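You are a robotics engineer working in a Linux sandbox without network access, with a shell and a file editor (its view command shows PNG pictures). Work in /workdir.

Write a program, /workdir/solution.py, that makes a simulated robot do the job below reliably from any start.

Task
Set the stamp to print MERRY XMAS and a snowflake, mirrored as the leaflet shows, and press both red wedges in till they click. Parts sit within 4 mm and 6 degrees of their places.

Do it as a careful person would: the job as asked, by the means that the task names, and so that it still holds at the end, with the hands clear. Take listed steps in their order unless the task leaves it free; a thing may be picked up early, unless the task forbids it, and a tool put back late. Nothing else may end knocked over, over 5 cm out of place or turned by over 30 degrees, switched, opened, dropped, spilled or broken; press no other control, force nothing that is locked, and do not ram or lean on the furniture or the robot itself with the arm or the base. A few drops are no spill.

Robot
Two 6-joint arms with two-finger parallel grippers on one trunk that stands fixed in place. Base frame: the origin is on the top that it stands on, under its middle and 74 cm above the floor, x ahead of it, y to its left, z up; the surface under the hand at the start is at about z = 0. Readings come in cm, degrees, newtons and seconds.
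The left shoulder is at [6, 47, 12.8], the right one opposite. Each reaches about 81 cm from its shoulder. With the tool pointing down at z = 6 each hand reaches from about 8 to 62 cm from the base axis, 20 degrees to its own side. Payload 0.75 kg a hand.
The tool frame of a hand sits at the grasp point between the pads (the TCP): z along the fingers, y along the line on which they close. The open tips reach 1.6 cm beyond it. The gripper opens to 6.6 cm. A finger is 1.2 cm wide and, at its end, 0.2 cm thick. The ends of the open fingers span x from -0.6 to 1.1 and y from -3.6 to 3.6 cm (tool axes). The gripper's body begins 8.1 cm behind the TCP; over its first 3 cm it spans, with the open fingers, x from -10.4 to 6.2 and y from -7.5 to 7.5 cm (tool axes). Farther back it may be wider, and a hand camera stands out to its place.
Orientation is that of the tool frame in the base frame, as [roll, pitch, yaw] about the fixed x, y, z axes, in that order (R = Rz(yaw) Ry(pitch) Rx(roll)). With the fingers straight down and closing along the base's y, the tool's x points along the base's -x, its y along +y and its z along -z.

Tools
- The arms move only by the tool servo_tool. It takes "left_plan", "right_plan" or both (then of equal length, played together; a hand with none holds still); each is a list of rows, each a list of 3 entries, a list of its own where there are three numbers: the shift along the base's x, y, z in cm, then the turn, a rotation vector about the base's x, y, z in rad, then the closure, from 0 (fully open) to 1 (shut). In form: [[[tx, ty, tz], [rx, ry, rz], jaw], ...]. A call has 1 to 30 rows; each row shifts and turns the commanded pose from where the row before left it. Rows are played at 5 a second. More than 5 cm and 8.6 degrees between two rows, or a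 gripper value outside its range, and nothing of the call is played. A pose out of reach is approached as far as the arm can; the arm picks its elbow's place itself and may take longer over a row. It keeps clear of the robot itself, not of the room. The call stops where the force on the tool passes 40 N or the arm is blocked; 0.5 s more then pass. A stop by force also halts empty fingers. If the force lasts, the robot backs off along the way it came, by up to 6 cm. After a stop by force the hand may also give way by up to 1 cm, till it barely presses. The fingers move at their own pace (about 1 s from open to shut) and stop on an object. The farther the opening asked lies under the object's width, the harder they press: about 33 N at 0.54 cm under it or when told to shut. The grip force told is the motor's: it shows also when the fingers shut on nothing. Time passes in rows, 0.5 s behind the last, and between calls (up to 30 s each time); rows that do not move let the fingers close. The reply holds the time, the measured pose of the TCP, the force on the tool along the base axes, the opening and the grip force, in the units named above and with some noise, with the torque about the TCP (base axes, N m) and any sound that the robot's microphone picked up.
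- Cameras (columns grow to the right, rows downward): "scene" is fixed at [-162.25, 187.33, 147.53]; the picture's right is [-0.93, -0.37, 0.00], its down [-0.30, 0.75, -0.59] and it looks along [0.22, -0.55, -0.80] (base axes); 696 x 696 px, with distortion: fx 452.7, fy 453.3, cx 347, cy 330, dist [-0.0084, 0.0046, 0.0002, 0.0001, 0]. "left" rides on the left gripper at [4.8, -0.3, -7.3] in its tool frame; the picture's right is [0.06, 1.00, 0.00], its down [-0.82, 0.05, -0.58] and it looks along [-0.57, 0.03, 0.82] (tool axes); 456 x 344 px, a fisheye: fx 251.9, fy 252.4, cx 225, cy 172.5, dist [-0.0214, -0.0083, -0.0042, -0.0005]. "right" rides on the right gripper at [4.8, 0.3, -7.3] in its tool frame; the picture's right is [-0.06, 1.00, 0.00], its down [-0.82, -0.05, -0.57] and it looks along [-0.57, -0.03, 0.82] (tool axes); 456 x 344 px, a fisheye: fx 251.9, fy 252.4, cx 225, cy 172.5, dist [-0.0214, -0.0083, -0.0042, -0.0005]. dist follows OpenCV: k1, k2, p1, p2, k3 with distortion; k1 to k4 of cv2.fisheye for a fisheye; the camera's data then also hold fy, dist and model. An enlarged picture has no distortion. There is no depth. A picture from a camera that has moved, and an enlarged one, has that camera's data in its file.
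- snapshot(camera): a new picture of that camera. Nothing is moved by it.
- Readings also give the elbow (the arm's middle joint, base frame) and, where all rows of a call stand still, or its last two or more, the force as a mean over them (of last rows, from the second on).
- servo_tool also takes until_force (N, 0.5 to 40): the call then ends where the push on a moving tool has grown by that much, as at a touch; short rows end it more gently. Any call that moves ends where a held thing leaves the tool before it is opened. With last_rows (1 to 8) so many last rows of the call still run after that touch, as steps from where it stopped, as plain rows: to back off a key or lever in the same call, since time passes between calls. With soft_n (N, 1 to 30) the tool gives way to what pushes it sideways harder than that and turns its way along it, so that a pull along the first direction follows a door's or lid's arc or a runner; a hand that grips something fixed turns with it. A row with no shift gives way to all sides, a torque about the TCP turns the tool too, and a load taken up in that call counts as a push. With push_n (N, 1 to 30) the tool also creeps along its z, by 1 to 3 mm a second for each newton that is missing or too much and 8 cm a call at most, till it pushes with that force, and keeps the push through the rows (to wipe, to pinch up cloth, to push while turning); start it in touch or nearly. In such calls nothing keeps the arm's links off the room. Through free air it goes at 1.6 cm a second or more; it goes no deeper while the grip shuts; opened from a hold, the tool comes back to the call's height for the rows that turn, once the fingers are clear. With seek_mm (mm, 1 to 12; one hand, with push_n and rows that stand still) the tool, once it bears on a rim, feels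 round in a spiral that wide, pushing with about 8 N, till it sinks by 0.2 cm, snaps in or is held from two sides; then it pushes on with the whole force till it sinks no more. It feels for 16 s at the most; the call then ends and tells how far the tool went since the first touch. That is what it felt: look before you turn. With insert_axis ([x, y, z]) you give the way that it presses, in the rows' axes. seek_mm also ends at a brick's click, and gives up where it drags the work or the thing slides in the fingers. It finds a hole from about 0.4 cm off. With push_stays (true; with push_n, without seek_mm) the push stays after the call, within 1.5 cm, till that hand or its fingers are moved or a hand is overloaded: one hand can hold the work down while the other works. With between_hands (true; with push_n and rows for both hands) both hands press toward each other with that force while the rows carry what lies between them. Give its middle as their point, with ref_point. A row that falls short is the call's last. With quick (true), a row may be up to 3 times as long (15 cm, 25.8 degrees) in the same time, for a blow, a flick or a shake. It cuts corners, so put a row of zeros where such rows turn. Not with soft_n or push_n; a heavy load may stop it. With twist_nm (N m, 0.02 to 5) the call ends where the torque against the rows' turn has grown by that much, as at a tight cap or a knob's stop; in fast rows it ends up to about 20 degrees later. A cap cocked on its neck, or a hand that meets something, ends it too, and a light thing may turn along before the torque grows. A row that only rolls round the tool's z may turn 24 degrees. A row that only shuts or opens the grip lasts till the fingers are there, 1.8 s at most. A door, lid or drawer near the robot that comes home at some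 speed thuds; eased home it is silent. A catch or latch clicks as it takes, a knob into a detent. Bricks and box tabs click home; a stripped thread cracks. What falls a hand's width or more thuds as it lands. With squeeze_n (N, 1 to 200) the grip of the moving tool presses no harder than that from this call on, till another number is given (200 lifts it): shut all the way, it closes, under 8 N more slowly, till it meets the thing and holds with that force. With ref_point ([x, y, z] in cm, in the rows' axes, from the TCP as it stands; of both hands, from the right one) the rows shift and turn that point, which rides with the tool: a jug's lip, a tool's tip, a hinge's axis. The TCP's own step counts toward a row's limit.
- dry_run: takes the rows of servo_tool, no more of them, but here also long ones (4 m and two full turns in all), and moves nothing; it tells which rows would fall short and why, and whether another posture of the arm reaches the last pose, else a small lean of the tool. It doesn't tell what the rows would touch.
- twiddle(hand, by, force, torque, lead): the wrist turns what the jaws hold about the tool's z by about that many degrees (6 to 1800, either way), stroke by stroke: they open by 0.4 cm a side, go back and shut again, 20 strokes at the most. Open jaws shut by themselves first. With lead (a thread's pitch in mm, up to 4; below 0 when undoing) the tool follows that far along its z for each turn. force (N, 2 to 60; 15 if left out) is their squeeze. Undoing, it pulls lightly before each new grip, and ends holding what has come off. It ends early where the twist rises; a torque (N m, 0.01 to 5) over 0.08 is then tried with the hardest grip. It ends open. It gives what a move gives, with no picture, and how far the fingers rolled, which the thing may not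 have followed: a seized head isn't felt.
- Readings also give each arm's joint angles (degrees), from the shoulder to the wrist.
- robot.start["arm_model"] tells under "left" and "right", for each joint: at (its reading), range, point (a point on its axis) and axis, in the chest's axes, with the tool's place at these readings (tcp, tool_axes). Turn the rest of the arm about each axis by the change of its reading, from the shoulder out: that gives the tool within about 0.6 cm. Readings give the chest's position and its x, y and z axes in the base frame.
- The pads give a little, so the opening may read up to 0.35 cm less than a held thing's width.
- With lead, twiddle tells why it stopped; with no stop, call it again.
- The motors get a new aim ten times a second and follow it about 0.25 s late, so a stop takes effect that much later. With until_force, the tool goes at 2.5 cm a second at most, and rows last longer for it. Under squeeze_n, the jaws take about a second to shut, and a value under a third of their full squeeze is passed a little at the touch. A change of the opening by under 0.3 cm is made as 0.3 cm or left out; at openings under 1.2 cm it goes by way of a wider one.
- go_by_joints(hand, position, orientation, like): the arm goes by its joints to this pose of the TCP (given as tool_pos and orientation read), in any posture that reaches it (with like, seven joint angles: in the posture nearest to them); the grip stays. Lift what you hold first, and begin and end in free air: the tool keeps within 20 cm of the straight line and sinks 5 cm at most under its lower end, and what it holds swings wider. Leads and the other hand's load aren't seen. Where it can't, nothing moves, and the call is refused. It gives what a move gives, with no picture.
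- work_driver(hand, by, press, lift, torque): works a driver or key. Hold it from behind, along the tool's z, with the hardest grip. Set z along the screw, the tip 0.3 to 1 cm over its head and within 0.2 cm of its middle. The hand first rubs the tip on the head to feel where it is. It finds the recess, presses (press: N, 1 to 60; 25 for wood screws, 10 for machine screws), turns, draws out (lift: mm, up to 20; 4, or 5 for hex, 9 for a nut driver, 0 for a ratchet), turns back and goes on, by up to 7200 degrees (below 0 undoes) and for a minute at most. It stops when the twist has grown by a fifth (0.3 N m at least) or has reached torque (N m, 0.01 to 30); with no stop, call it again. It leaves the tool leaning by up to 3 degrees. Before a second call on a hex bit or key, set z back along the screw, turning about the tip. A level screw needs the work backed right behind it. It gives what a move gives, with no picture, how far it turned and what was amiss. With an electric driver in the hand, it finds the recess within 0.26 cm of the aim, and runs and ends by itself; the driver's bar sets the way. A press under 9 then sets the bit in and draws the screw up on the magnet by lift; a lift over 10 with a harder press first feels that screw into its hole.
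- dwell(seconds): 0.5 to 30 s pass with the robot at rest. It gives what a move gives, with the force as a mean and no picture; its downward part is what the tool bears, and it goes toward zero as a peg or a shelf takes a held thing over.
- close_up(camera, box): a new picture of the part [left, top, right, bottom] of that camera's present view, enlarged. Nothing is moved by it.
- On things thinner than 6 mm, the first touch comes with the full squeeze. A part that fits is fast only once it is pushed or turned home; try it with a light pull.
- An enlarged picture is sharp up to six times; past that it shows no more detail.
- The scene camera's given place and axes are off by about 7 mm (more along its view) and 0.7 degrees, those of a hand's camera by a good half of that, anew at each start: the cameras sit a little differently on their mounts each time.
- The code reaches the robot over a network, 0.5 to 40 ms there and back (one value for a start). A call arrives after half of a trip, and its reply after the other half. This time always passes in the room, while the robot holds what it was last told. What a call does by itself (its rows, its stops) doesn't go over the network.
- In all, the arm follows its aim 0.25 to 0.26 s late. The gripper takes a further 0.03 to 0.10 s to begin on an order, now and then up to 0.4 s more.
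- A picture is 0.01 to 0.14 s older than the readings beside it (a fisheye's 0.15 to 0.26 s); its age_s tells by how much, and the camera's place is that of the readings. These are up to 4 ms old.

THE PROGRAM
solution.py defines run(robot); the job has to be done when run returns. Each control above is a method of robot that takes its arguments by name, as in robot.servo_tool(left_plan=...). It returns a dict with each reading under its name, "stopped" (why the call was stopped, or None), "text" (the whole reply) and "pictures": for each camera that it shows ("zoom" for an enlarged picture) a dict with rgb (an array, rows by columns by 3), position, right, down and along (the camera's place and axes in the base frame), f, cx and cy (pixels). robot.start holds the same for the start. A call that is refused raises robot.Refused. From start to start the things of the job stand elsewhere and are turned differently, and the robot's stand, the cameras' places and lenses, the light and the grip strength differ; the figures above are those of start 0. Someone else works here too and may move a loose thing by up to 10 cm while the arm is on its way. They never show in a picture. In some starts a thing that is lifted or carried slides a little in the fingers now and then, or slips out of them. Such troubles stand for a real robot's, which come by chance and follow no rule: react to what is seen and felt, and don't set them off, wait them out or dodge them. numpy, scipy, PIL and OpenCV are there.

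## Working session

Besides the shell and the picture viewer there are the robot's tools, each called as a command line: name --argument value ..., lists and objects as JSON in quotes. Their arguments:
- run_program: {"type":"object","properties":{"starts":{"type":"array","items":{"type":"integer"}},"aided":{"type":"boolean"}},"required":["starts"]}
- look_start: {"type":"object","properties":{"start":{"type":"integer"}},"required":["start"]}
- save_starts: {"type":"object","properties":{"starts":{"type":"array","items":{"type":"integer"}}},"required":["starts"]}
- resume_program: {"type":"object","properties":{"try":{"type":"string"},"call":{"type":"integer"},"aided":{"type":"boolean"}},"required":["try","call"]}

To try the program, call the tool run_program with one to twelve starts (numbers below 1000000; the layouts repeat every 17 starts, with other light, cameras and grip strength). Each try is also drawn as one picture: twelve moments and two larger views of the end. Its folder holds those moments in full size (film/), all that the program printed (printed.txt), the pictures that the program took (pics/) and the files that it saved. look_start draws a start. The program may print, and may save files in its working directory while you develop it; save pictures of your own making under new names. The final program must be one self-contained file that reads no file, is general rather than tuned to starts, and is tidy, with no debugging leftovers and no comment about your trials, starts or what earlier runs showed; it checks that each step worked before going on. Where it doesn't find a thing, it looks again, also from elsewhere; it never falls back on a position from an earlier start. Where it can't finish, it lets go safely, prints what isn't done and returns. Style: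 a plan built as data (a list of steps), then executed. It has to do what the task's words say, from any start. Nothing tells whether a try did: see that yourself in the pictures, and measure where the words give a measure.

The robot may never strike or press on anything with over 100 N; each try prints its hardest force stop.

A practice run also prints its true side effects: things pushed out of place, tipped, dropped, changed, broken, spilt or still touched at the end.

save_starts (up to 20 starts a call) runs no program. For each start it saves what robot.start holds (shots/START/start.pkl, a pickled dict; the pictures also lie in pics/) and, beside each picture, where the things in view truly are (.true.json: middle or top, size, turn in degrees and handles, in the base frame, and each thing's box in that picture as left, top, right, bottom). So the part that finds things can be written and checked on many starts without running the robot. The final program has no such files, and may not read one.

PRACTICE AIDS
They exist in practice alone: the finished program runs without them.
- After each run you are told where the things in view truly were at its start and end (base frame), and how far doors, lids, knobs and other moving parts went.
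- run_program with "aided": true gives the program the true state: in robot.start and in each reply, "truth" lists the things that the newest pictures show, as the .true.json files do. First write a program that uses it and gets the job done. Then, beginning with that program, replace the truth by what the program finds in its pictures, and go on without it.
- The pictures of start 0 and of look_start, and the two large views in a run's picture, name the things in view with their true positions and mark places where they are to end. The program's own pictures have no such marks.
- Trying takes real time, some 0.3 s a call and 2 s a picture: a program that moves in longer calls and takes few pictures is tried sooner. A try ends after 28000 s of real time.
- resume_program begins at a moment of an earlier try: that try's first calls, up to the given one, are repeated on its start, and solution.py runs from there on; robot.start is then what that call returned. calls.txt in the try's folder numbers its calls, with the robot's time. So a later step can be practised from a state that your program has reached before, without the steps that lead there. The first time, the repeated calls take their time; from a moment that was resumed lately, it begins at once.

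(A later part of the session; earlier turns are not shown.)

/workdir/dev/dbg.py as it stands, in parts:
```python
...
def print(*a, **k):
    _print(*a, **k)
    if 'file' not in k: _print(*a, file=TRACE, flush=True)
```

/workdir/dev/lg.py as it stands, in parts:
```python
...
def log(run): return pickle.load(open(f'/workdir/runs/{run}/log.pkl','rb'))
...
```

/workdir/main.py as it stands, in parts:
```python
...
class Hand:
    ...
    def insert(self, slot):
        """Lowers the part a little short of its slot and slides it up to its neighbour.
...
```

```bash
cd /workdir && cat src/70_hand.py src/80_job.py; cat dev/dbg.py dev/load.py dev/lg.py dev/plan.py; ls runs
```

```text
# ---------------------------------------------------------------- taking and setting down

class Hand:
    """Takes, carries and sets parts, by sight. The grip is the tool's pose in the held part's frame."""

    IN_HAND = (0.25, 0.1, 0.2, 0.02, 0.08, 0.02)     # slack of a fit: a part between the pads
    FIRM = (0.03, 0.03, 0.02, 0.005, 0.005, 0.005)   # slack of a fit: a part that has stayed put between them

    def __init__(self, arm, mover, scout):
        self.arm, self.mover, self.scout = arm, mover, scout
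        self.part, self.grip = None, None

    def go(self, goal):
        if not self.mover.go(goal):
            raise Trouble("there is no clear way")

    def rise(self):
        self.arm.move(raised(self.arm.pose, CARRY), within=1)

    def let_go(self, spare):
        self.arm.ease()
        self.arm.grip(self.arm.width + spare)
        self.part = None

    def relocate(self, part):
        fit = fit_pose(self.arm.zoom(part.centre, 3), part.pose, part.edges, level_slack(part.pose), (0.25, *FINE))
        trace("  loc", round(fit.support, 2), fit.found, gap_between(part.pose, fit.pose)[:3])  # DEBUG
        if fit.support < 0.5:
            raise Trouble("a part is not where it was")
        part.pose = fit.pose

    def take(self, part, grip):
        self.go(raised(part.pose @ grip, CARRY))
        self.arm.grip(width_in(grip, part) + SPARE)
        self.relocate(part)
        for height, within in ((1.7, 0.15), (0, 0.1)):
            self.arm.move(raised(part.pose @ grip, height), within)
            self.relocate(part)
        self.arm.grip(0)
        trace("  grip", self.arm.width, self.arm.reply["right_grasp_force"], gap_between(self.arm.pose, part.pose @ grip)[:3])  # DEBUG
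        if abs(self.arm.width + 0.1 - width_in(grip, part)) > 0.25:
            raise Trouble("the fingers missed a part")
        self.part, self.grip = part, inv(part.pose) @ self.arm.pose
        self.scout.loose.remove(part)
        self.rise()
        self.look_at_part()

    def find_held(self, view, solids=()):
        """Finds how the part lies between the pads now; it may have slid or swung."""
        def fit_from(slide):
            return fit_pose(view, self.arm.pose @ slide @ inv(self.grip), self.part.edges, self.IN_HAND, (0.25, *FINE), solids)

        if not self.arm.holds:
            raise Trouble("a part has slipped out")
        fit = fit_from(np.eye(4))
        if fit.support < 0.7:
            fit = best_fit(fit_from(shift(*PINCH + (x, 0, z)) @ turn("y", swing) @ shift(*-PINCH))
                           for x in (-0.4, 0, 0.4) for z in (0, 0.4, 0.8) for swing in (-30, -15, 0, 15, 30))
            trace("  slid?", round(fit.support, 2), fit.found)  # DEBUG
        change = move_of(self.grip @ inv(self.arm.pose) @ fit.pose)  # DEBUG
        trace("  held", round(fit.support, 2), fit.found, "ch", change[:3], np.degrees(change[3:]).round(1))  # DEBUG
        if fit.support < 0.45:
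            raise Trouble("a part has slid in the fingers")
        self.part.pose, self.grip = fit.pose, inv(fit.pose) @ self.arm.pose

    def check_held(self, view, solids):
        """Keeps the known grip as long as the picture bears it out."""
        self.part.pose, top = self.arm.pose @ inv(self.grip), (0, 0, self.part.size[2])
        fit = fit_pose(view, self.part.pose, self.part.edges, self.FIRM, FINE, solids)
        trace("  firm", round(fit.support, 2), fit.found, round(norm(apply(fit.pose, top) - apply(self.part.pose, top)), 3))  # DEBUG
        if fit.support < 0.55 or norm(apply(fit.pose, top) - apply(self.part.pose, top)) > 0.06:
            self.find_held(view, solids)

    def look_at_part(self):
        self.find_held(self.arm.zoom(apply(self.arm.pose, PINCH), 3), self.scout.holder_solids())

    def set_down(self, pose):
        self.go(raised(pose @ self.grip, CARRY))
        for height, rounds in ((0.9, 3), (0.05, 1)):
            self.look_at_part()
            self.arm.move(raised(pose @ self.grip, height), 0.2, rounds=rounds)
        self.part.pose = pose
        self.scout.loose.append(self.part)
        self.let_go(SPARE)
        self.rise()

    def look_at_holder(self):
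        """The held part's pose in the holder's frame."""
        view = self.arm.zoom(apply(self.arm.pose, (2.4, 0, 2.5)), 5)
        self.check_held(view, self.scout.holder_solids())
        fit = self.scout.refit_holder(view, [self.part.corners(0.15)])
        place = inv(self.scout.holder) @ self.part.pose
        trace("     H", round(fit.support, 2), fit.found, fit.spread[:3].round(3), "| at", place[:3, 3], np.degrees(move_of(place)[3:]).round(1), "F", self.arm.reply["right_mean force"])  # DEBUG
        return place

    def bring(self, place, within, rounds=4):
        """Brings the held part to a pose in the holder's frame, by sight. Gives the shift that is left."""
        for _ in range(rounds):
            self.arm.move(self.scout.holder @ place @ self.grip, within=1, rounds=1)
            gap = gap_between(self.look_at_holder(), place)
            if np.all(abs(gap[:3]) < within) and norm(gap[3:]) < 0.03:
                break
        return gap[:3]

    def insert(self, slot):
        """Lowers the part a little short of its slot and slides it up to its neighbour.

        A block slides in the groove. A wedge has no room for that: it slides above the groove and is pushed in.
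        """
        wedge, short = self.part.sign == WEDGE, shift(-0.4, 0, 0) @ slot
        way = [(short, 2.9, (0.15, 0.15, 0.4)), (short, 1.4, (0.2, 0.08, 0.25))]
        if wedge:
            way += [(slot, 1.3, (0.08, 0.08, 0.2)), (slot, 0.2, (0.2, 0.2, 0.25))]
        else:
            way += [(short, 0.2, (0.25, 0.1, 0.15)), (shift(0.03, 0, 0) @ slot, 0.1, (0.1, 0.1, 0.15))]
        self.go(self.scout.holder @ raised(short, CARRY - FLOOR) @ self.grip)
        self.look_at_part()
        self.look_at_holder()
        for place, height, within in way:
            if np.any(abs(self.bring(raised(place, height), within)) > np.array(within) + 0.25):
                raise Trouble("a part does not go in")
        if wedge:
            self.arm.press()
        part, self.part.pose = self.part, slot
        self.let_go(0.8)
        self.rise()
        view = self.arm.zoom(apply(self.scout.holder @ slot, (0, 0, 1)), 6)
        self.scout.refit_holder(view, [apply(self.scout.holder, part.corners(0.12))])
        if not self.scout.is_seated(view, part) and not wedge:
            raise Trouble("a part does not sit in its place")
        self.scout.placed.append(part)

    def press(self, pose):
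        """Presses with the shut fingers from this pose in the holder's frame."""
        self.go(self.scout.holder @ raised(pose, 3))
        self.arm.grip(0)
        for height in (0.8, 0):
            self.scout.refit_holder(self.arm.zoom(apply(self.scout.holder, (-3, 0, HOLDER_TOP)), 6))
            self.arm.move(self.scout.holder @ raised(pose, height), within=0.12)
        self.arm.press()
        self.rise()

    def drag_holder(self, grip, goal):
        """Takes the empty holder by the rib between its grooves and slides it to goal."""
        self.go(self.scout.holder @ raised(grip, CARRY))
        self.arm.grip(3.7)
        for height in (1.7, 0):
            self.scout.refit_holder(self.arm.zoom(self.scout.holder[:3, 3], 7))
            self.arm.move(self.scout.holder @ raised(grip, height), within=0.15)
        self.arm.grip(0)
        if not self.arm.holds:
            raise Trouble("the fingers missed the holder")
        self.arm.move(raised(goal @ grip, 0.1), step=0.6, rounds=1)
        self.let_go(SPARE)
        self.rise()


# ---------------------------------------------------------------- the job

class Job:
    """The steps of the plan. Each checks its result, and raises Trouble where it is not as it should be."""

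    def __init__(self, robot):
        self.robot, self.arm = robot, Arm(robot)
        self.mover = Mover(self.arm)
        self.scout = Scout(self.arm, self.mover)
        self.grips, self.hand = Grips(self.mover, self.scout), Hand(self.arm, self.mover, self.scout)
        self.mover.leaflet = find_leaflet(self.arm.view_of(robot.start["pictures"]["right"]))
        self.calibrated = self.surveyed = self.dragged = False
        self.clicked = set()

    def make_room(self):
        rows = int(np.ceil((42 - self.arm.reply["left_tool_pos"][1]) / 3))
        if rows > 3:
            self.arm.note(self.robot.servo_tool(left_plan=[[[0, 3, 0.3], [0, 0, 0], 0]] * rows))
        if self.arm.reply["left_tool_pos"][1] < 30:
            raise Trouble("the left hand is in the way")

    def get_bearings(self):
        self.scout.search_holder(LOOSE)
        self.scout.calibrate()
        for y in (-25, -40, -10):
            leaflet = find_leaflet(self.arm.snapshot()) if self.mover.look_at((42, y, 0), 30, 0, 6) else None
            if leaflet is not None:
                self.mover.leaflet, self.mover.margin, self.calibrated = leaflet, 1.2, True
                return
        raise Trouble("the leaflet is nowhere to be seen")

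    def take_stock(self):
        if not self.surveyed:
            self.scout.survey()
            self.surveyed = True

    def free_holder(self):
        """Slides the holder a few centimetres, once at most, where the hand has too little room over it."""
        self.take_stock()
        choice = None if self.dragged else self.grips.for_dragging()
        if choice:
            self.dragged = True
            trace("drag", choice[1][:2, 3] - self.scout.holder[:2, 3], yaw_of(choice[1]) - yaw_of(self.scout.holder))  # DEBUG
            self.hand.drag_holder(*choice)
            self.scout.search_holder(LEVEL)

    def fetch(self, sign, slot):
        """Takes a part for the slot, or else turns or moves it to where it can be taken for it."""
        self.take_stock()
        parts = [part for part in self.scout.loose if part.sign == sign]
        if not parts:
            raise Trouble("the part is nowhere to be seen")
        part = min(parts, key=lambda part: (tilt_of(part.pose) > 20, norm(part.centre - Mover.HUB)))
        if not part.known_top:
            self.scout.find_ribs(part)
        trace(sign, TRUTH.get("n"), part.centre, round(tilt_of(part.pose)))  # DEBUG
        if part.known_top and tilt_of(part.pose) < 20:
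            grips = self.grips.slot_grips(slot, self.scout.holder)
            choice = self.grips.first_serving(grips, part)
            if choice:
                part.pose = choice[0]
                self.hand.take(part, choice[1])
                return
            choice = grips and self.grips.for_moving(part, partial(self.grips.first_serving, grips))
        else:
            choice = self.grips.for_turning(part) or self.grips.for_moving(part, self.grips.for_turning)
        if not choice:
            raise Trouble("there is no way to take the part")
        trace("  move to", choice[1][:3, 3], round(tilt_of(choice[1])))  # DEBUG
        self.hand.take(part, choice[0])
        self.hand.set_down(choice[1])
        part.known_top = part.sign != WEDGE

    def put_aside(self):
        self.take_stock()
        self.hand.look_at_part()
        pose = self.grips.for_resting(self.hand.part, self.hand.grip)
        if pose is None:
            raise Trouble("there is no free place")
        self.hand.set_down(pose)

    def set_part(self, sign, row, x):
        slot = shift(x, ROW_Y[row], FLOOR)
        for _ in range(8):
            if self.hand.part is None:
                self.fetch(sign, slot)
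            elif self.hand.part.sign == sign and self.grips.fits_slot(self.hand.grip, slot, self.scout.holder):
                clicks = self.arm.clicks
                self.hand.insert(slot)
                self.clicked |= {row} if self.arm.clicks > clicks else set()
                return
            else:
                self.put_aside()
        raise Trouble("the part cannot be brought into a good grip")

    def lock(self, row, x):
        if row not in self.clicked:
            pose, clicks = self.grips.for_pressing(shift(x, ROW_Y[row], FLOOR)), self.arm.clicks
            if pose is not None:
                self.hand.press(pose)
            if self.arm.clicks == clicks:
                raise Trouble("the wedge does not click")
            self.clicked.add(row)

    def inspect(self):
        centre = apply(self.scout.holder, (0, 0, HOLDER_TOP))
        if not self.mover.look_at(centre, 28):
            raise Trouble("there is no clear way")
        view = self.arm.zoom(centre, 7.5)
        self.scout.refit_holder(view)
        if not all([self.scout.is_seated(view, part) or part.sign == WEDGE for part in self.scout.placed]):
            raise Trouble("not every part sits in its place")

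    def recover(self):
        """Gets the hand clear, and forgets what may have changed."""
        self.arm.ease()
        if self.hand.part is None or not self.arm.holds:
            self.hand.let_go(SPARE)
        if self.arm.pose[2, 3] < 7:
            self.hand.rise()
        self.surveyed = False
        if self.calibrated:
            self.scout.search_holder(LEVEL)

    def withdraw(self):
        if self.hand.part is not None:
            self.put_aside()
        self.hand.go(shift(*Mover.HUB) @ hand_down(0))


Step = namedtuple("Step", "what action arguments")

PLAN = [
    Step("moving the left hand aside", Job.make_room, ()),
    Step("finding the holder and the leaflet", Job.get_bearings, ()),
    Step("finding the parts", Job.take_stock, ()),
    Step("making room over the holder", Job.free_holder, ()),
    *(Step(f"setting {sign} in row {row + 1}", Job.set_part, (sign, row, FIRST_X - BLOCK_SIZE[0] * column))
      for row, line in enumerate(LINES) for column, sign in enumerate(line)),
    *(step for row in range(len(LINES)) for step in (
        Step(f"setting the wedge in row {row + 1}", Job.set_part, (WEDGE, row, WEDGE_X)),
        Step(f"pressing the wedge in row {row + 1} till it clicks", Job.lock, (row, WEDGE_X)))),
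    Step("checking the stamp", Job.inspect, ()),
]
LEAVING = Step("taking the hand away", Job.withdraw, ())


def attempt(job, step, tries=5):
    for number in range(tries):
        try:
            if number:
                job.recover()
            step.action(job, *step.arguments)
            return True
        except (Trouble, job.robot.Refused) as trouble:
            print(f"While {step.what}: {trouble}.")
            print("   at call", TRUTH.get("n"))  # DEBUG
    return False


def run(robot):
    job, left = Job(robot), list(PLAN)
    while left and attempt(job, left[0]):
        left.pop(0)
    if not attempt(job, LEAVING):
        left.append(LEAVING)
    print("Not done: " + "; ".join(step.what for step in left) + "." if left else "The stamp is set and locked.")


# ======== dev harness
import pickle, time
np.set_printoptions(precision=2, suppress=True, linewidth=200)
LOG = dict(views=[], drives=[], calls=[])
TRUTH = {'n': 0}
class Proxy:
    def __init__(s, robot):
        s.r = robot; s.start = robot.start; s.Refused = robot.Refused; s.n = 0; s.note(robot.start)
    def note(s, rep):
        if rep.get('truth'): TRUTH['now'] = rep['truth']; TRUTH.setdefault('first', rep['truth'])
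        if 'time_s' in rep: TRUTH['t'] = rep['time_s']
    def __getattr__(s, name):
        def call(**k):
            rep = getattr(s.r, name)(**k); s.n += 1; TRUTH['n'] = s.n; s.note(rep)
            LOG['calls'].append((s.n, name, k, {a: b for a, b in rep.items() if a != 'pictures'}))
            return rep
        return call
JOB = []
_job_init = Job.__init__
def job_init(s, robot): _job_init(s, robot); JOB.append(s)
Job.__init__ = job_init
def state_now():
    if not JOB: return None
    j = JOB[-1]; P = lambda p: p and (p.sign, p.pose, p.known_top)
    return dict(held=P(j.hand.part), grip=j.hand.grip, holder=j.scout.holder, placed=[P(p) for p in j.scout.placed], loose=[P(p) for p in j.scout.loose], offsets=j.arm.offsets, mount=j.arm.mount, leaflet=j.mover.leaflet)
_view_of = Arm.view_of
def view_of(s, pic):
    v = _view_of(s, pic)
    import traceback
    who = [f.name for f in traceback.extract_stack()[-6:-2]]
    LOG['views'].append(dict(n=TRUTH.get('n'), pic=pic, balance=s.balance, camera=v.camera, fingers=v.fingers, pose=s.pose, joints=s.joints, width=s.width, truth=TRUTH.get('now'), who=who, state=state_now()))
    return v
Arm.view_of = view_of
_drive = Arm.drive
def drive(s, target, *a, **k):
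    q0, play = s.joints, s.play; r = _drive(s, target, *a, **k)
    LOG['drives'].append((TRUTH.get('n'), q0, target, s.joints, play, gap_between(s.forward(s.joints), s.forward(target)), k, r))
    return r
Arm.drive = drive
def truth_of(name): return [t for t in TRUTH['now'] if name in t['name']]
def run(robot):
    try: dev_run(Proxy(robot))
    finally:
        print('time', TRUTH.get('t'), 'calls', TRUTH.get('n'), 'pics', len(LOG['views']), 'cpu', round(time.process_time()))
        pickle.dump(LOG, open('log.pkl', 'wb'))
TRACE = open('trace.txt', 'w')
def trace(*a): print(TRUTH.get('n'), *a, file=TRACE, flush=True)
_print = print
def print(*a, **k):
    _print(*a, **k)
    if 'file' not in k: _print(*a, file=TRACE, flush=True)
import glob,sys,pickle,json,time
sys.path.insert(0,'/workdir/dev')
_src=''.join(open(f).read() for f in sorted(glob.glob('/workdir/src/*.py')))
open('/workdir/main.py','w').write(_src)
exec(compile(_src,'/workdir/main.py','exec'))
np.set_printoptions(precision=2,suppress=True,linewidth=200)
def bgr(view,scale=1): return cv2.resize(np.clip(view.rgb[:,:,::-1]*1.2,0,255).astype(np.uint8),None,fx=scale,fy=scale)
def draw(view,pose,edges_from,reach=0.05,scale=1,im=None,solids=()):
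    im=bgr(view,scale) if im is None else im
    edges=edges_from(apply(inv(pose),view.eye)); edges=edges[view.shows(apply(pose,edges[:,:3]),solids)]
    if not len(edges): return im
    f,n,g=find_edges(view,pose,edges,reach); u=view.project(apply(pose,edges[:,:3]))
    for a,b,ok in zip(u,f,g):
        if abs(a).max()<3000: cv2.circle(im,tuple(np.round((a+.5)*scale-.5).astype(int).tolist()),1,(0,255,0) if ok and norm(a-b)<1.5 else (0,255,255) if ok else (255,0,255),-1)
    return im
def draw_fingers(view,im,scale=1):
    for c in view.fingers: cv2.polylines(im,[cv2.convexHull(np.int32(view.project(c)*scale))],True,(255,128,0))
    return im
def grid(ims,cols=4,out='/workdir/dev/a.png'):
    ims=list(ims); h=max(i.shape[0] for i in ims); w=max(i.shape[1] for i in ims)
    ims=[np.pad(i,((0,h-i.shape[0]),(0,w-i.shape[1]),(0,0))) for i in ims]
    while len(ims)%cols: ims.append(ims[0]*0)
    cv2.imwrite(out,np.vstack([np.hstack(ims[i:i+cols]) for i in range(0,len(ims),cols)]))
def label(im,t): cv2.putText(im,str(t),(3,14),0,.5,(0,255,255),1); return im
TRUTH={}
def trace(*a): print(*a)
from load import *
from functools import partial
def log(run): return pickle.load(open(f'/workdir/runs/{run}/log.pkl','rb'))
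def V(v): return View(v['pic'],v['balance'],v['camera'],v['fingers'])
from lg import *
class R:
    Refused=Exception
def truth_layout(n):
    out={}
    for cam in ('scene','right','left'):
        for t in json.load(open(f'/workdir/shots/{n}/pics/000_{cam}.true.json')).get('things',[]) if isinstance(json.load(open(f'/workdir/shots/{n}/pics/000_{cam}.true.json')),dict) else json.load(open(f'/workdir/shots/{n}/pics/000_{cam}.true.json')):
            c=t.get('centre') or t.get('middle'); out[(t['name'],round(c[0]),round(c[1]))]=t
    return list(out.values())
def make_job(n):
    r=R(); r.start=pickle.load(open(f'/workdir/shots/{n}/start.pkl','rb'))
    j=Job(r); j.mover.margin=1.2; j.mover.leaflet=on_table(52,-25,0)
    for t in truth_layout(n):
        c=t['centre']
        if 'holder' in t['name']: j.scout.holder=on_table(c[0],c[1],t['yaw'])
        elif 'wedge' in t['name']: j.scout.loose.append(Part(WEDGE, shift(*c)@turn('z',t['yaw'])@turn('y',90)@shift(0,0,-1)))
        elif 'block' in t['name']: j.scout.loose.append(Part('*' if 'snow' in t['name'] else t['name'].split()[1].upper(), on_table(c[0],c[1],t['yaw'])))
    return j
002_start1
003_start1
004_start1
005_start1
006_start1
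007_start1
008_start10
008_start14
009_start1
009_start6
010_start1
010_start6
011_start1
012_start1
012_start22
013_start1
014_start1
015_start1
015_start15
015_start2
015_start6
016_start0
016_start1
016_start15
016_start6
```

View /workdir/start0/pics/000_scene.png

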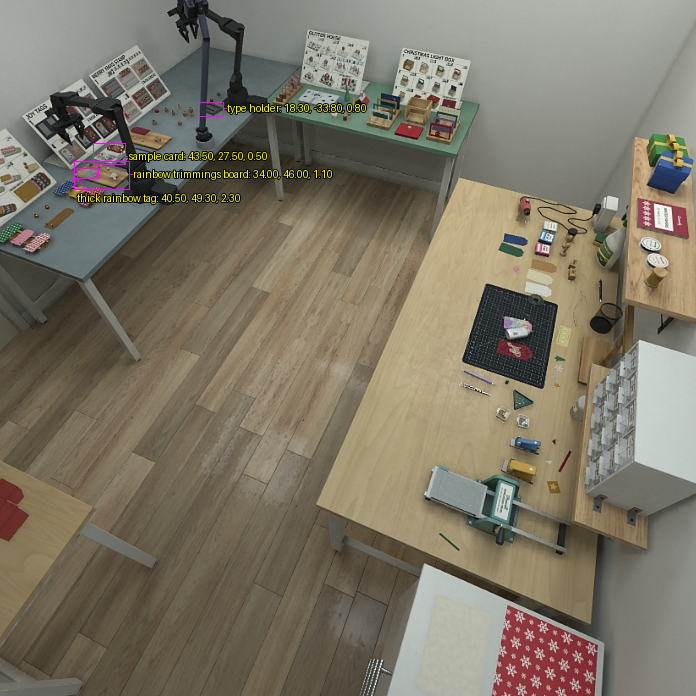

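```bash
cd /workdir && grep -n "press\|While\|wedge" runs/016_start1/trace.txt | tail -120 | cut -c1-170; echo; grep "press" runs/015_start2/trace.txt | cut -c1-170
```

```text
236:417 wedge 417 [ 39.87 -30.86   0.7 ] 90
246:443 wedge 443 [ 17.57 -33.73   0.69] 90
256:468 wedge 468 [ 21.08 -27.91   0.69] 90
267:496 wedge 496 [ 21.   -28.34   0.99] 0
292:527    press [-0.59, -1.67, 6.93] [-0.    0.01 -0.01] 0
293:528    press [1.23, -1.09, 9.23] [ 0.01 -0.02 -0.13] 0
294:529    press [1.28, -1.06, 13.51] [ 0.01 -0.02 -0.18] 0
295:530    press [1.56, -0.35, 17.16] [ 0.01  0.03 -0.16] 0
296:531    press [3.55, 1.08, 19.78] [ 0.01  0.03 -0.17] 0
297:532    press [3.57, 1.25, 23.67] [-0.01  0.04 -0.2 ] 0
298:533    press [5.25, 2.52, 27.31] [-0.02  0.04 -0.21] 0
299:534    press [5.14, 1.98, 28.74] [-0.03  0.01 -0.25] 0
300:535    press [5.65, 4.08, 31.39] [-0.05  0.02 -0.32] 0
301:536    press [6.42, 4.42, 33.54] [-0.08  0.   -0.41] 0
302:540   seated wedge 1.0 46 [-0.1   0.02  0.03] [-0.3 -0.3  0.6]
303:553    press [0.54, 0.15, -0.95] [0.   0.02 0.01] 0
304:554    press [1.22, 1.06, 0.49] [ 0.01  0.04 -0.  ] 0
305:555    press [0.7, 0.95, 1.35] [-0.09 -0.05 -0.08] 0
306:556    press [1.56, 1.65, 6.34] [-0.2  -0.17 -0.23] 0
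307:557    press [1.92, 2.09, 11.02] [-0.23 -0.18 -0.26] 0
308:558    press [0.79, 1.67, 12.79] [-0.27 -0.18 -0.24] 0
309:559    press [2.11, 2.57, 16.49] [-0.33 -0.21 -0.28] 0
310:560    press [2.2, 2.98, 19.17] [-0.35 -0.21 -0.31] 0
311:561    press [2.65, 3.39, 24.72] [-0.37 -0.19 -0.33] 0
312:562    press [4.18, 5.57, 27.25] [-0.39 -0.19 -0.34] 0
313:563    press [4.09, 5.23, 31.5] [-0.4  -0.19 -0.35] 0
314:564    press [6.1, 7.32, 35.97] [-0.42 -0.17 -0.37] 0
315:While pressing the wedge in row 1 till it clicks: the wedge does not click.
317:583    press [0.04, -0.2, -0.03] [0.01 0.01 0.01] 0
318:584    press [-0.11, 0.09, 0.65] [-0.06  0.03  0.02] 0
319:585    press [0.79, 1.17, 2.52] [-0.14 -0.1  -0.23] 0
320:586    press [0.82, 1.3, 6.1] [-0.18 -0.11 -0.25] 0
321:587    press [0.04, 0.64, 9.43] [-0.34 -0.11 -0.28] 0
322:588    press [1.09, 2.49, 14.82] [-0.37 -0.11 -0.31] 0
323:589    press [1.22, 2.42, 16.34] [-0.46 -0.12 -0.36] 0
324:590    press [0.85, 2.54, 21.7] [-0.47 -0.12 -0.39] 0
325:591    press [2.48, 4.62, 26.46] [-0.47 -0.12 -0.4 ] 0
326:592    press [2.69, 4.92, 30.27] [-0.48 -0.12 -0.4 ] 0
327:593    press [3.39, 5.13, 34.46] [-0.47 -0.11 -0.44] 0
328:While pressing the wedge in row 1 till it clicks: the wedge does not click.
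330:612    press [3.58, 3.67, 1.95] [-0.03 -0.04 -0.01] 0
331:613    press [2.46, 3.48, 3.89] [-0.11 -0.04 -0.01] 0
332:614    press [3.49, 4.51, 6.73] [-0.17 -0.04 -0.04] 0
333:615    press [3.61, 5.46, 9.46] [-0.2  -0.1  -0.07] 0
334:616    press [3.15, 4.62, 11.45] [-0.34 -0.18 -0.11] 0
335:617    press [3.71, 6.29, 15.6] [-0.38 -0.18 -0.14] 0
336:618    press [4.0, 5.77, 18.32] [-0.39 -0.2  -0.19] 0
337:619    press [4.61, 5.85, 21.53] [-0.41 -0.2  -0.2 ] 0
338:620    press [5.93, 7.38, 27.33] [-0.41 -0.2  -0.21] 0
339:621    press [5.86, 7.93, 29.15] [-0.43 -0.21 -0.22] 0
340:622    press [7.65, 9.54, 32.09] [-0.44 -0.21 -0.23] 0
341:While pressing the wedge in row 1 till it clicks: the wedge does not click.
343:641    press [-0.22, 0.35, 4.59] [-0.08 -0.15 -0.13] 0
344:642    press [0.65, 1.45, 8.11] [-0.12 -0.15 -0.15] 0
345:643    press [1.03, 2.64, 11.29] [-0.18 -0.12 -0.16] 0
346:644    press [1.34, 2.56, 16.04] [-0.25 -0.13 -0.24] 0
347:645    press [1.5, 3.5, 19.61] [-0.27 -0.13 -0.26] 0
348:646    press [2.38, 4.51, 23.55] [-0.28 -0.13 -0.27] 0
349:647    press [3.41, 5.01, 27.26] [-0.29 -0.12 -0.28] 0
350:648    press [4.1, 6.13, 31.06] [-0.3  -0.11 -0.29] 0
351:649    press [5.0, 6.39, 34.36] [-0.32 -0.13 -0.3 ] 0
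352:While pressing the wedge in row 1 till it clicks: the wedge does not click.
354:665    press [1.07, 1.35, 6.52] [-0.08 -0.04 -0.19] 0
355:666    press [1.26, 1.7, 10.68] [-0.09 -0.04 -0.2 ] 0
356:667    press [1.19, 1.63, 12.97] [-0.12 -0.04 -0.21] 0
357:668    press [1.82, 2.37, 16.94] [-0.18 -0.05 -0.28] 0
358:669    press [1.84, 3.65, 17.84] [-0.23 -0.05 -0.3 ] 0
359:670    press [4.12, 4.63, 24.35] [-0.2  -0.04 -0.34] 0
360:671    press [4.69, 6.1, 27.14] [-0.19 -0.04 -0.35] 0
361:672    press [7.09, 6.79, 30.89] [-0.19 -0.03 -0.35] 0
362:673    press [7.35, 8.7, 33.82] [-0.27 -0.03 -0.42] 1
365:714 wedge 714 [ 38.92 -33.94   0.69] 90
376:741 wedge 741 [ 39.28 -33.95   1.  ] 0
399:768    press [-2.46, -1.78, 6.49] [ 0.01  0.01 -0.  ] 1
400:769    press [-0.28, 0.28, 9.61] [ 0.03  0.01 -0.07] 1
401:770    press [0.33, -0.18, 13.53] [ 0.03  0.01 -0.09] 1
402:771    press [1.82, 0.54, 18.29] [ 0.02  0.01 -0.1 ] 1
403:772    press [1.68, 1.72, 21.91] [ 0.02  0.01 -0.11] 1
404:773    press [1.4, 1.12, 23.35] [ 0.02  0.02 -0.11] 1
405:774    press [2.01, 1.17, 26.82] [ 0.    0.03 -0.15] 1
406:775    press [2.27, 2.52, 28.38] [-0.03  0.03 -0.17] 1
407:776    press [3.93, 3.71, 30.46] [-0.06  0.03 -0.22] 1
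408:777    press [5.41, 4.6, 31.26] [-0.09  0.03 -0.35] 1
409:778    press [4.66, 5.26, 33.54] [-0.12  0.02 -0.39] 1
410:782   seated wedge 1.0 48 [-0.11 -0.    0.04] [-0.1 -0.3  0.6]
411:791    press [0.09, -0.05, 3.05] [-0.24 -0.06 -0.2 ] 1
412:792    press [0.16, 0.08, 8.56] [-0.27 -0.07 -0.24] 1
413:793    press [0.81, 1.25, 12.29] [-0.34 -0.04 -0.27] 1
414:794    press [1.44, 1.77, 15.46] [-0.39 -0.06 -0.31] 1
415:795    press [2.48, 2.16, 19.54] [-0.41 -0.06 -0.36] 1
416:796    press [3.2, 3.14, 21.7] [-0.45 -0.07 -0.38] 1
417:797    press [3.2, 3.65, 24.94] [-0.46 -0.07 -0.39] 1
418:798    press [4.77, 4.87, 29.23] [-0.46 -0.07 -0.4 ] 1
419:799    press [5.43, 5.65, 34.6] [-0.46 -0.05 -0.39] 1
420:While pressing the wedge in row 2 till it clicks: the wedge does not click.
422:818    press [-0.48, -0.77, 0.9] [ 0.1   0.04 -0.07] 1
423:819    press [-0.46, 0.37, 3.82] [ 0.06 -0.01 -0.21] 1
424:820    press [0.16, 0.68, 7.87] [ 0.04  0.01 -0.23] 1
425:821    press [0.77, 1.39, 12.91] [ 0.03  0.02 -0.25] 1
426:822    press [1.65, 1.97, 15.65] [ 0.02  0.02 -0.26] 1
427:823    press [2.66, 3.31, 19.63] [-0.02  0.02 -0.28] 1
428:824    press [3.48, 3.18, 21.71] [ 0.04  0.   -0.36] 2
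439:830   seated wedge 1.0 30 [-0.12  0.02  0.01] [-0.2 -0.1  0.3]
440:830   seated wedge 1.0 30 [-0.11 -0.01  0.  ] [-0.2 -0.2 -0.9]

   press [2.73, 1.6, 4.8] [ 0.01  0.01 -0.17] 0
   press [2.21, 1.76, 8.49] [-0.    0.01 -0.18] 0
   press [2.77, 2.29, 10.75] [ 0.    0.01 -0.19] 0
   press [4.64, 4.04, 15.86] [ 0.    0.01 -0.2 ] 0
   press [5.52, 4.3, 18.05] [ 0.02  0.01 -0.28] 1
   press [1.21, 0.9, 8.98] [ 0.01  0.01 -0.04] 1
   press [0.95, 0.71, 11.06] [ 0.   -0.01 -0.05] 1
   press [2.6, 1.87, 14.36] [-0.02  0.   -0.05] 1
   press [2.57, 2.12, 18.39] [-0.03 -0.   -0.05] 1
   press [3.84, 3.5, 20.38] [-0.03 -0.01 -0.06] 1
   press [5.34, 4.24, 21.85] [ 0.03 -0.03 -0.14] 2
```

```bash
cd /workdir && sed -n 1,60p runs/016_start1/trace.txt | cut -c1-190; python3 - <<'E'
import sys; sys.path.insert(0,'dev')
from lg import *
L=log('016_start1')
for c in L['calls'][100:103]:
    print(c[0],c[1],{k:v for k,v in c[3].items() if k!='truth'})
E
```

```text
27 cal [0.04 0.02 0.04 0.03 0.02 0.15 0.07 0.03]
63 survey *AEMMRRSXYww
63 M 63 [ 24.39 -34.35   1.25] 0
67   loc 0.87 104 [-0.03 -0.07 -0.03]
70   loc 0.88 99 [ 0.01  0.01 -0.03]
73   loc 0.9 99 [-0.02 -0.01 -0.  ]
74   grip 1.89 32.4 [-0.06 -0.05  0.06]
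76   held 0.91 88 ch [ 0.04  0.04 -0.13] [ 0.2  0.9 -0.1]
79   held 0.91 87 ch [ 0.01  0.   -0.02] [ 0.   0.1 -0. ]
80   firm 0.91 88 0.004
80      H 0.83 105 [0.03 0.01 0.02] | at [3.76 2.13 3.59] [-0.2  1.7  0.4] F [-3.79, -3.21, -0.24]
82   firm 0.91 88 0.003
82      H 0.79 89 [0.25 0.01 0.02] | at [3.49 2.27 3.12] [-0.4  0.1  0.1] F [4.58, 3.27, -0.84]
84   firm 0.91 88 0.004
84      H 0.84 85 [0.25 0.01 0.02] | at [3.53 2.29 2.47] [ 0.1 -0.5  0.2] F [0.93, 0.42, 1.47]
86   firm 0.91 88 0.004
86      H 0.85 83 [0.25 0.01 0.02] | at [3.62 2.1  1.95] [-0.7 -0.6  0.6] F [-2.52, -1.96, 0.43]
88   firm 0.91 88 0.004
88      H 0.84 79 [0.25 0.01 0.02] | at [3.53 2.14 1.88] [-0.4  0.1  0.1] F [-4.18, -2.8, 0.1]
90   firm 0.86 68 0.003
90      H 0.89 73 [0.25 0.01 0.01] | at [3.68 2.22 0.99] [ 0.1 -0.2  0.1] F [0.57, 0.89, 1.8]
92   firm 0.86 66 0.004
92      H 0.91 72 [0.25 0.01 0.01] | at [3.62 2.17 0.73] [ 0.1 -0.1  0.1] F [0.49, 1.07, 1.48]
94   firm 0.87 65 0.004
94      H 0.92 72 [0.25 0.01 0.01] | at [3.94 2.2  0.6 ] [-0.5  0.1 -0.5] F [-4.16, -3.26, 0.22]
97   seated M 0.87 78 [-0.07 -0.   -0.07] [ 0.1  0.  -0.6]
97 E 97 [ 31.63 -13.36   1.25] 0
101   loc 0.94 111 [-0.27 -0.14 -0.02]
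104   loc 0.89 113 [ 0.01  0.06 -0.04]
106   loc 1.0 127 [ 0.01 -0.01 -0.03]
107   grip 1.89 32.8 [-0.01  0.04 -0.01]
109   held 0.95 121 ch [-0.05  0.06 -0.11] [-0.2 -0.4  0.6]
113   held 0.99 126 ch [-0.01  0.01 -0.02] [ 0.1 -0.   0.1]
114   firm 0.98 125 0.003
114      H 0.91 143 [0.01 0.01 0.01] | at [1.86 2.56 3.82] [-0.   0.1  0.7] F [3.39, 2.33, -0.21]
116   firm 0.99 126 0.003
116      H 0.91 140 [0.01 0.01 0.01] | at [2.11 2.09 3.51] [ 0.2 -0.  -0.2] F [3.21, 2.29, -0.08]
118   firm 0.91 115 0.004
118      H 0.89 133 [0.01 0.01 0.01] | at [1.9  2.09 2.28] [ 0.6  0.1 -0.3] F [0.47, 0.8, 1.63]
120   firm 0.99 113 0.004
120      H 0.9 132 [0.01 0.01 0.01] | at [1.87 2.16 1.93] [0.6 0.5 0.1] F [-3.92, -2.41, 0.18]
122   firm 0.98 93 0.004
122      H 0.88 114 [0.01 0.01 0.01] | at [2.04 2.22 0.87] [0.5 0.5 0.1] F [0.15, -0.04, 1.56]
124   firm 1.0 91 0.004
124      H 0.88 91 [0.01 0.01 0.01] | at [2.32 2.24 0.59] [ 0.4  0.3 -0.3] F [-4.16, -3.41, 0.62]
127   seated E 0.98 89 [ 0.   -0.03 -0.1 ] [ 0.2 -0.6 -0.1]
127 R 127 [ 23.41 -23.67   1.25] 0
132   loc 0.83 111 [-0.03 -0.17 -0.04]
135   loc 0.85 111 [-0.09  0.04 -0.04]
140   loc 0.85 111 [0.   0.01 0.01]
141   grip 1.89 32.9 [ 0.02  0.01 -0.02]
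143   held 0.91 90 ch [ 0.06 -0.   -0.11] [0.7 1.5 1. ]
147   held 0.97 96 ch [-0.01  0.01  0.01] [0.3 0.1 0.3]
148   firm 0.97 96 0.003
148      H 0.87 182 [0.01 0.01 0.02] | at [0.26 2.22 4.13] [-1.7  1.9  0.1] F [-3.65, -2.68, -0.65]
150   firm 0.92 91 0.003
150      H 0.89 165 [0.01 0.01 0.02] | at [0.41 2.23 3.15] [-0.6  0.2  0.3] F [4.02, 3.71, -0.73]
152   firm 0.95 94 0.003
152      H 0.88 148 [0.01 0.01 0.02] | at [0.32 2.01 2.14] [-0.3 -0.5  0.1] F [1.36, 1.6, 0.75]
154   firm 0.95 94 0.003
101 close_up {'stopped': None, 'text': '3.61 times; it has an f, cx and cy of its own', '3.61 times; it has an f, cx and cy of its own': ''}
102 servo_tool {'stopped': None, 'text': "time_s: 109.0\nleft_tool_pos: [39.53, 47.08, 23.87]\nleft_orientation: [180.0, -1.2, 179.9]\nleft_ft_force: [-0.7, 0.4, -0.2]\nleft_mean force: [-0.22, -0.24, -0.2]\nleft_moment: [-0.02, -0.04, 0.02]\nleft_grip_width: 6.59\nleft_grasp_force: 0.1\nleft_joint angles: [-0.1, -3.8, 0.0, 92.4, 0.0, 92.6, -0.3]\nleft_elbow: [10.0, 47.0, 43.1]\nright_tool_pos: [32.04, -11.94, 5.13]\nright_orientation: [177.9, 2.7, -126.6]\nright_ft_force: [0.5, 0.5, 1.6]\nright_mean force: [0.86, 0.54, 1.2]\nright_moment: [-0.02, 0.05, 0.03]\nright_grip_width: 3.07\nright_grasp_force: 0.1\nright_joint angles: [52.4, 20.5, 0.0, 96.8, 2.5, 60.1, -2.3]\nright_elbow: [15.8, -34.29, 38.79]\nright joints allow a turn about the tool's z of: [170.0, -170.0]\nchest position: [-0.01, -0.02, 12.8]\nchest axes: [[1.0, 0.0, 0.0], [0.0, 1.0, 0.0], [0.0, 0.0, 1.0]]", 'time_s': 109.0, 'left_tool_pos': [39.53, 47.08, 23.87], 'left_orientation': [180.0, -1.2, 179.9], 'left_ft_force': [-0.7, 0.4, -0.2], 'left_mean force': [-0.22, -0.24, -0.2], 'left_moment': [-0.02, -0.04, 0.02], 'left_grip_width': 6.59, 'left_grasp_force': 0.1, 'left_joint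 angles': [-0.1, -3.8, 0.0, 92.4, 0.0, 92.6, -0.3], 'left_elbow': [10.0, 47.0, 43.1], 'right_tool_pos': [32.04, -11.94, 5.13], 'right_orientation': [177.9, 2.7, -126.6], 'right_ft_force': [0.5, 0.5, 1.6], 'right_mean force': [0.86, 0.54, 1.2], 'right_moment': [-0.02, 0.05, 0.03], 'right_grip_width': 3.07, 'right_grasp_force': 0.1, 'right_joint angles': [52.4, 20.5, 0.0, 96.8, 2.5, 60.1, -2.3], 'right_elbow': [15.8, -34.29, 38.79], "right joints allow a turn about the tool's z of": [170.0, -170.0], 'chest position': [-0.01, -0.02, 12.8], 'chest axes': [[1.0, 0.0, 0.0], [0.0, 1.0, 0.0], [0.0, 0.0, 1.0]]}
103 servo_tool {'stopped': None, 'text': "time_s: 110.5\nleft_tool_pos: [39.53, 47.08, 23.87]\nleft_orientation: [180.0, -1.2, 179.9]\nleft_ft_force: [0.6, 0.6, 0.7]\nleft_mean force: [-0.24, -0.06, -0.16]\nleft_moment: [-0.01, 0.02, 0.02]\nleft_grip_width: 6.59\nleft_grasp_force: 0.0\nleft_joint angles: [-0.1, -3.8, 0.0, 92.4, 0.0, 92.6, -0.3]\nleft_elbow: [10.0, 47.0, 43.1]\nright_tool_pos: [31.97, -12.09, 4.66]\nright_orientation: [178.1, 2.7, -126.5]\nright_ft_force: [1.7, 1.1, 0.7]\nright_mean force: [0.61, 0.44, 1.82]\nright_moment: [-0.02, 0.02, 0.09]\nright_grip_width: 3.07\nright_grasp_force: 0.1\nright_joint angles: [52.4, 20.6, 0.0, 97.5, 2.3, 59.3, -2.3]\nright_elbow: [15.81, -34.19, 38.8]\nright joints allow a turn about the tool's z of: [170.0, -170.0]\nchest position: [-0.01, -0.02, 12.8]\nchest axes: [[1.0, 0.0, 0.0], [0.0, 1.0, 0.0], [0.0, 0.0, 1.0]]", 'time_s': 110.5, 'left_tool_pos': [39.53, 47.08, 23.87], 'left_orientation': [180.0, -1.2, 179.9], 'left_ft_force': [0.6, 0.6, 0.7], 'left_mean force': [-0.24, -0.06, -0.16], 'left_moment': [-0.01, 0.02, 0.02], 'left_grip_width': 6.59, 'left_grasp_force': 0.0, 'left_joint angles': [-0.1, -3.8, 0.0, 92.4, 0.0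, 92.6, -0.3], 'left_elbow': [10.0, 47.0, 43.1], 'right_tool_pos': [31.97, -12.09, 4.66], 'right_orientation': [178.1, 2.7, -126.5], 'right_ft_force': [1.7, 1.1, 0.7], 'right_mean force': [0.61, 0.44, 1.82], 'right_moment': [-0.02, 0.02, 0.09], 'right_grip_width': 3.07, 'right_grasp_force': 0.1, 'right_joint angles': [52.4, 20.6, 0.0, 97.5, 2.3, 59.3, -2.3], 'right_elbow': [15.81, -34.19, 38.8], "right joints allow a turn about the tool's z of": [170.0, -170.0], 'chest position': [-0.01, -0.02, 12.8], 'chest axes': [[1.0, 0.0, 0.0], [0.0, 1.0, 0.0], [0.0, 0.0, 1.0]]}
```

```bash
cd /workdir && sed -n 267,292p runs/016_start1/trace.txt | cut -c1-190;  sed -n 376,399p runs/016_start1/trace.txt | cut -c1-190; cat runs/016_start0/printed.txt | tail -20; cat runs/016_start6/printed.txt | tail; cat runs/016_start15/printed.txt | tail
```

```text
496 wedge 496 [ 21.   -28.34   0.99] 0
500   loc 0.93 67 [ 0.02 -0.03  0.01]
502   loc 1.0 72 [ 0.02  0.02 -0.  ]
505   loc 1.0 72 [-0.02 -0.01 -0.01]
506   grip 1.89 33.6 [-0.05 -0.01 -0.04]
508   held 1.0 34 ch [-0.   -0.07  0.02] [0.  0.3 0. ]
511   held 0.76 26 ch [-0.01  0.    0.  ] [0.  0.1 0. ]
512   firm 0.97 33 0.003
512      H 0.85 103 [0.01 0.02 0.03] | at [-4.39  2.16  3.84] [-1.5  0.   0.1] F [-2.82, -3.15, -0.41]
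514   firm 0.94 32 0.004
514      H 0.82 101 [0.01 0.01 0.03] | at [-4.23  2.21  3.49] [-0.4  0.   0. ] F [2.52, 3.02, -0.21]
516   firm 1.0 34 0.01
516      H 0.88 89 [0.02 0.02 0.03] | at [-4.31  2.19  2.25] [ 0.2 -0.3  0.1] F [0.35, 0.83, 1.83]
518   firm 1.0 33 0.006
518      H 0.79 87 [0.01 0.02 0.03] | at [-4.04  2.11  1.77] [-0.   0.2  0. ] F [-3.28, -2.78, 0.12]
520   firm 1.0 34 0.003
520      H 0.79 87 [0.01 0.02 0.03] | at [-3.95  2.19  1.87] [-0.   0.1  0. ] F [-3.11, -2.99, -0.09]
522   firm 0.0 0 0.0
522   slid? 0.74 25
522   held 0.74 25 ch [ 0.41 -0.04  0.08] [  0.2 -15.6  -0.1]
522      H 0.84 91 [0.01 0.02 0.03] | at [-3.46  2.22  1.34] [  0.4 -15.4  -0.1] F [-1.44, -0.89, 10.65]
524   firm 0.67 12 0.004
524      H 0.86 82 [0.01 0.02 0.04] | at [-3.73  2.17  0.74] [-0.  -0.3 -0.4] F [-3.58, -3.61, 3.69]
526   firm 0.65 11 0.005
526      H 0.85 81 [0.01 0.02 0.04] | at [-3.73  2.18  0.78] [ 0.4 -0.1 -0.1] F [-1.76, -2.92, 3.18]
527    press [-0.59, -1.67, 6.93] [-0.    0.01 -0.01] 0
741 wedge 741 [ 39.28 -33.95   1.  ] 0
745   loc 1.0 72 [-0.01  0.03 -0.01]
748   loc 1.0 72 [ 0.02  0.01 -0.01]
750   loc 1.0 72 [ 0.   -0.01  0.  ]
751   grip 1.89 32.8 [ 0.03  0.02 -0.02]
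753   held 1.0 32 ch [-0.01 -0.04 -0.  ] [0.  0.3 0. ]
756   held 1.0 32 ch [-0.    0.    0.01] [-0.1 -0.6  0.2]
757   firm 0.94 30 0.007
757      H 0.9 106 [0.01 0.01 0.03] | at [-4.4  -2.42  4.24] [-0.7 -1.   0.4] F [0.18, -0.11, -1.28]
759   firm 0.91 29 0.003
759      H 0.91 105 [0.01 0.01 0.02] | at [-4.24 -2.21  3.65] [ 0.1 -0.2 -0.3] F [-0.64, -0.18, 0.93]
761   firm 0.97 31 0.009
761      H 0.99 87 [0.01 0.02 0.03] | at [-4.29 -2.21  2.11] [ 0.1  0.4 -0.2] F [-0.29, 0.32, 1.35]
763   firm 1.0 32 0.002
763      H 0.89 87 [0.01 0.02 0.03] | at [-3.93 -2.13  1.82] [-0.2 -0.2 -0. ] F [-2.87, -1.91, -0.09]
765   firm 0.0 0 0.0
765   slid? 1.0 15
765   held 1.0 15 ch [0.19 0.01 0.26] [ -0.1 -11.7  -0.1]
765      H 0.97 85 [0.02 0.02 0.04] | at [-3.69 -2.22  1.21] [ -0.1 -12.1   0.1] F [0.13, 1.12, 1.69]
767   firm 0.0 0 0.0
767   slid? 0.55 23
767   held 0.55 23 ch [-0.26  0.08  0.1 ] [-0.1  1.1 -0.1]
767      H 0.96 77 [0.01 0.02 0.04] | at [-4.12 -2.1   1.04] [-0.3  0.8 -0.2] F [-3.79, -2.6, 5.16]
768    press [-2.46, -1.78, 6.49] [ 0.01  0.01 -0.  ] 1
While making room over the holder: the arm was stopped (stopped in row 7 (right hand): the force on the tool passed its limit at 40 N (the readings are from after the stop); the commanded pose is now the measured one).
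   at call 102
While setting A in row 2: the hand bears on something.
   at call 409
While setting A in row 2: the hand bears on something.
   at call 428
While setting S in row 2: a part is not where it was.
   at call 562
While setting S in row 2: a part is not where it was.
   at call 676
While setting S in row 2: the part is nowhere to be seen.
   at call 716
While setting S in row 2: the part is nowhere to be seen.
   at call 753
While setting S in row 2: the part is nowhere to be seen.
   at call 790
Not done: setting S in row 2; setting * in row 2; setting the wedge in row 1; pressing the wedge in row 1 till it clicks; setting the wedge in row 2; pressing the wedge in row 2 till it clicks; checking the stamp.
time 792.7 calls 792 pics 264 cpu 35
While setting * in row 2: the holder is not where it was.
   at call 414
While setting * in row 2: the holder is not where it was.
   at call 426
While setting * in row 2: the holder is not where it was.
   at call 434
While setting * in row 2: the holder is not where it was.
   at call 443
Not done: setting * in row 2; setting the wedge in row 1; pressing the wedge in row 1 till it clicks; setting the wedge in row 2; pressing the wedge in row 2 till it clicks; checking the stamp.
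time 526.4 calls 492 pics 182 cpu 22
While setting the wedge in row 1: a wedge is not where it was.
   at call 473
While setting the wedge in row 1: a wedge is not where it was.
   at call 516
While setting the wedge in row 1: a wedge is not where it was.
   at call 559
While setting the wedge in row 1: a wedge is not where it was.
   at call 604
Not done: setting the wedge in row 1; pressing the wedge in row 1 till it clicks; setting the wedge in row 2; pressing the wedge in row 2 till it clicks; checking the stamp.
time 634.4 calls 606 pics 216 cpu 27
```

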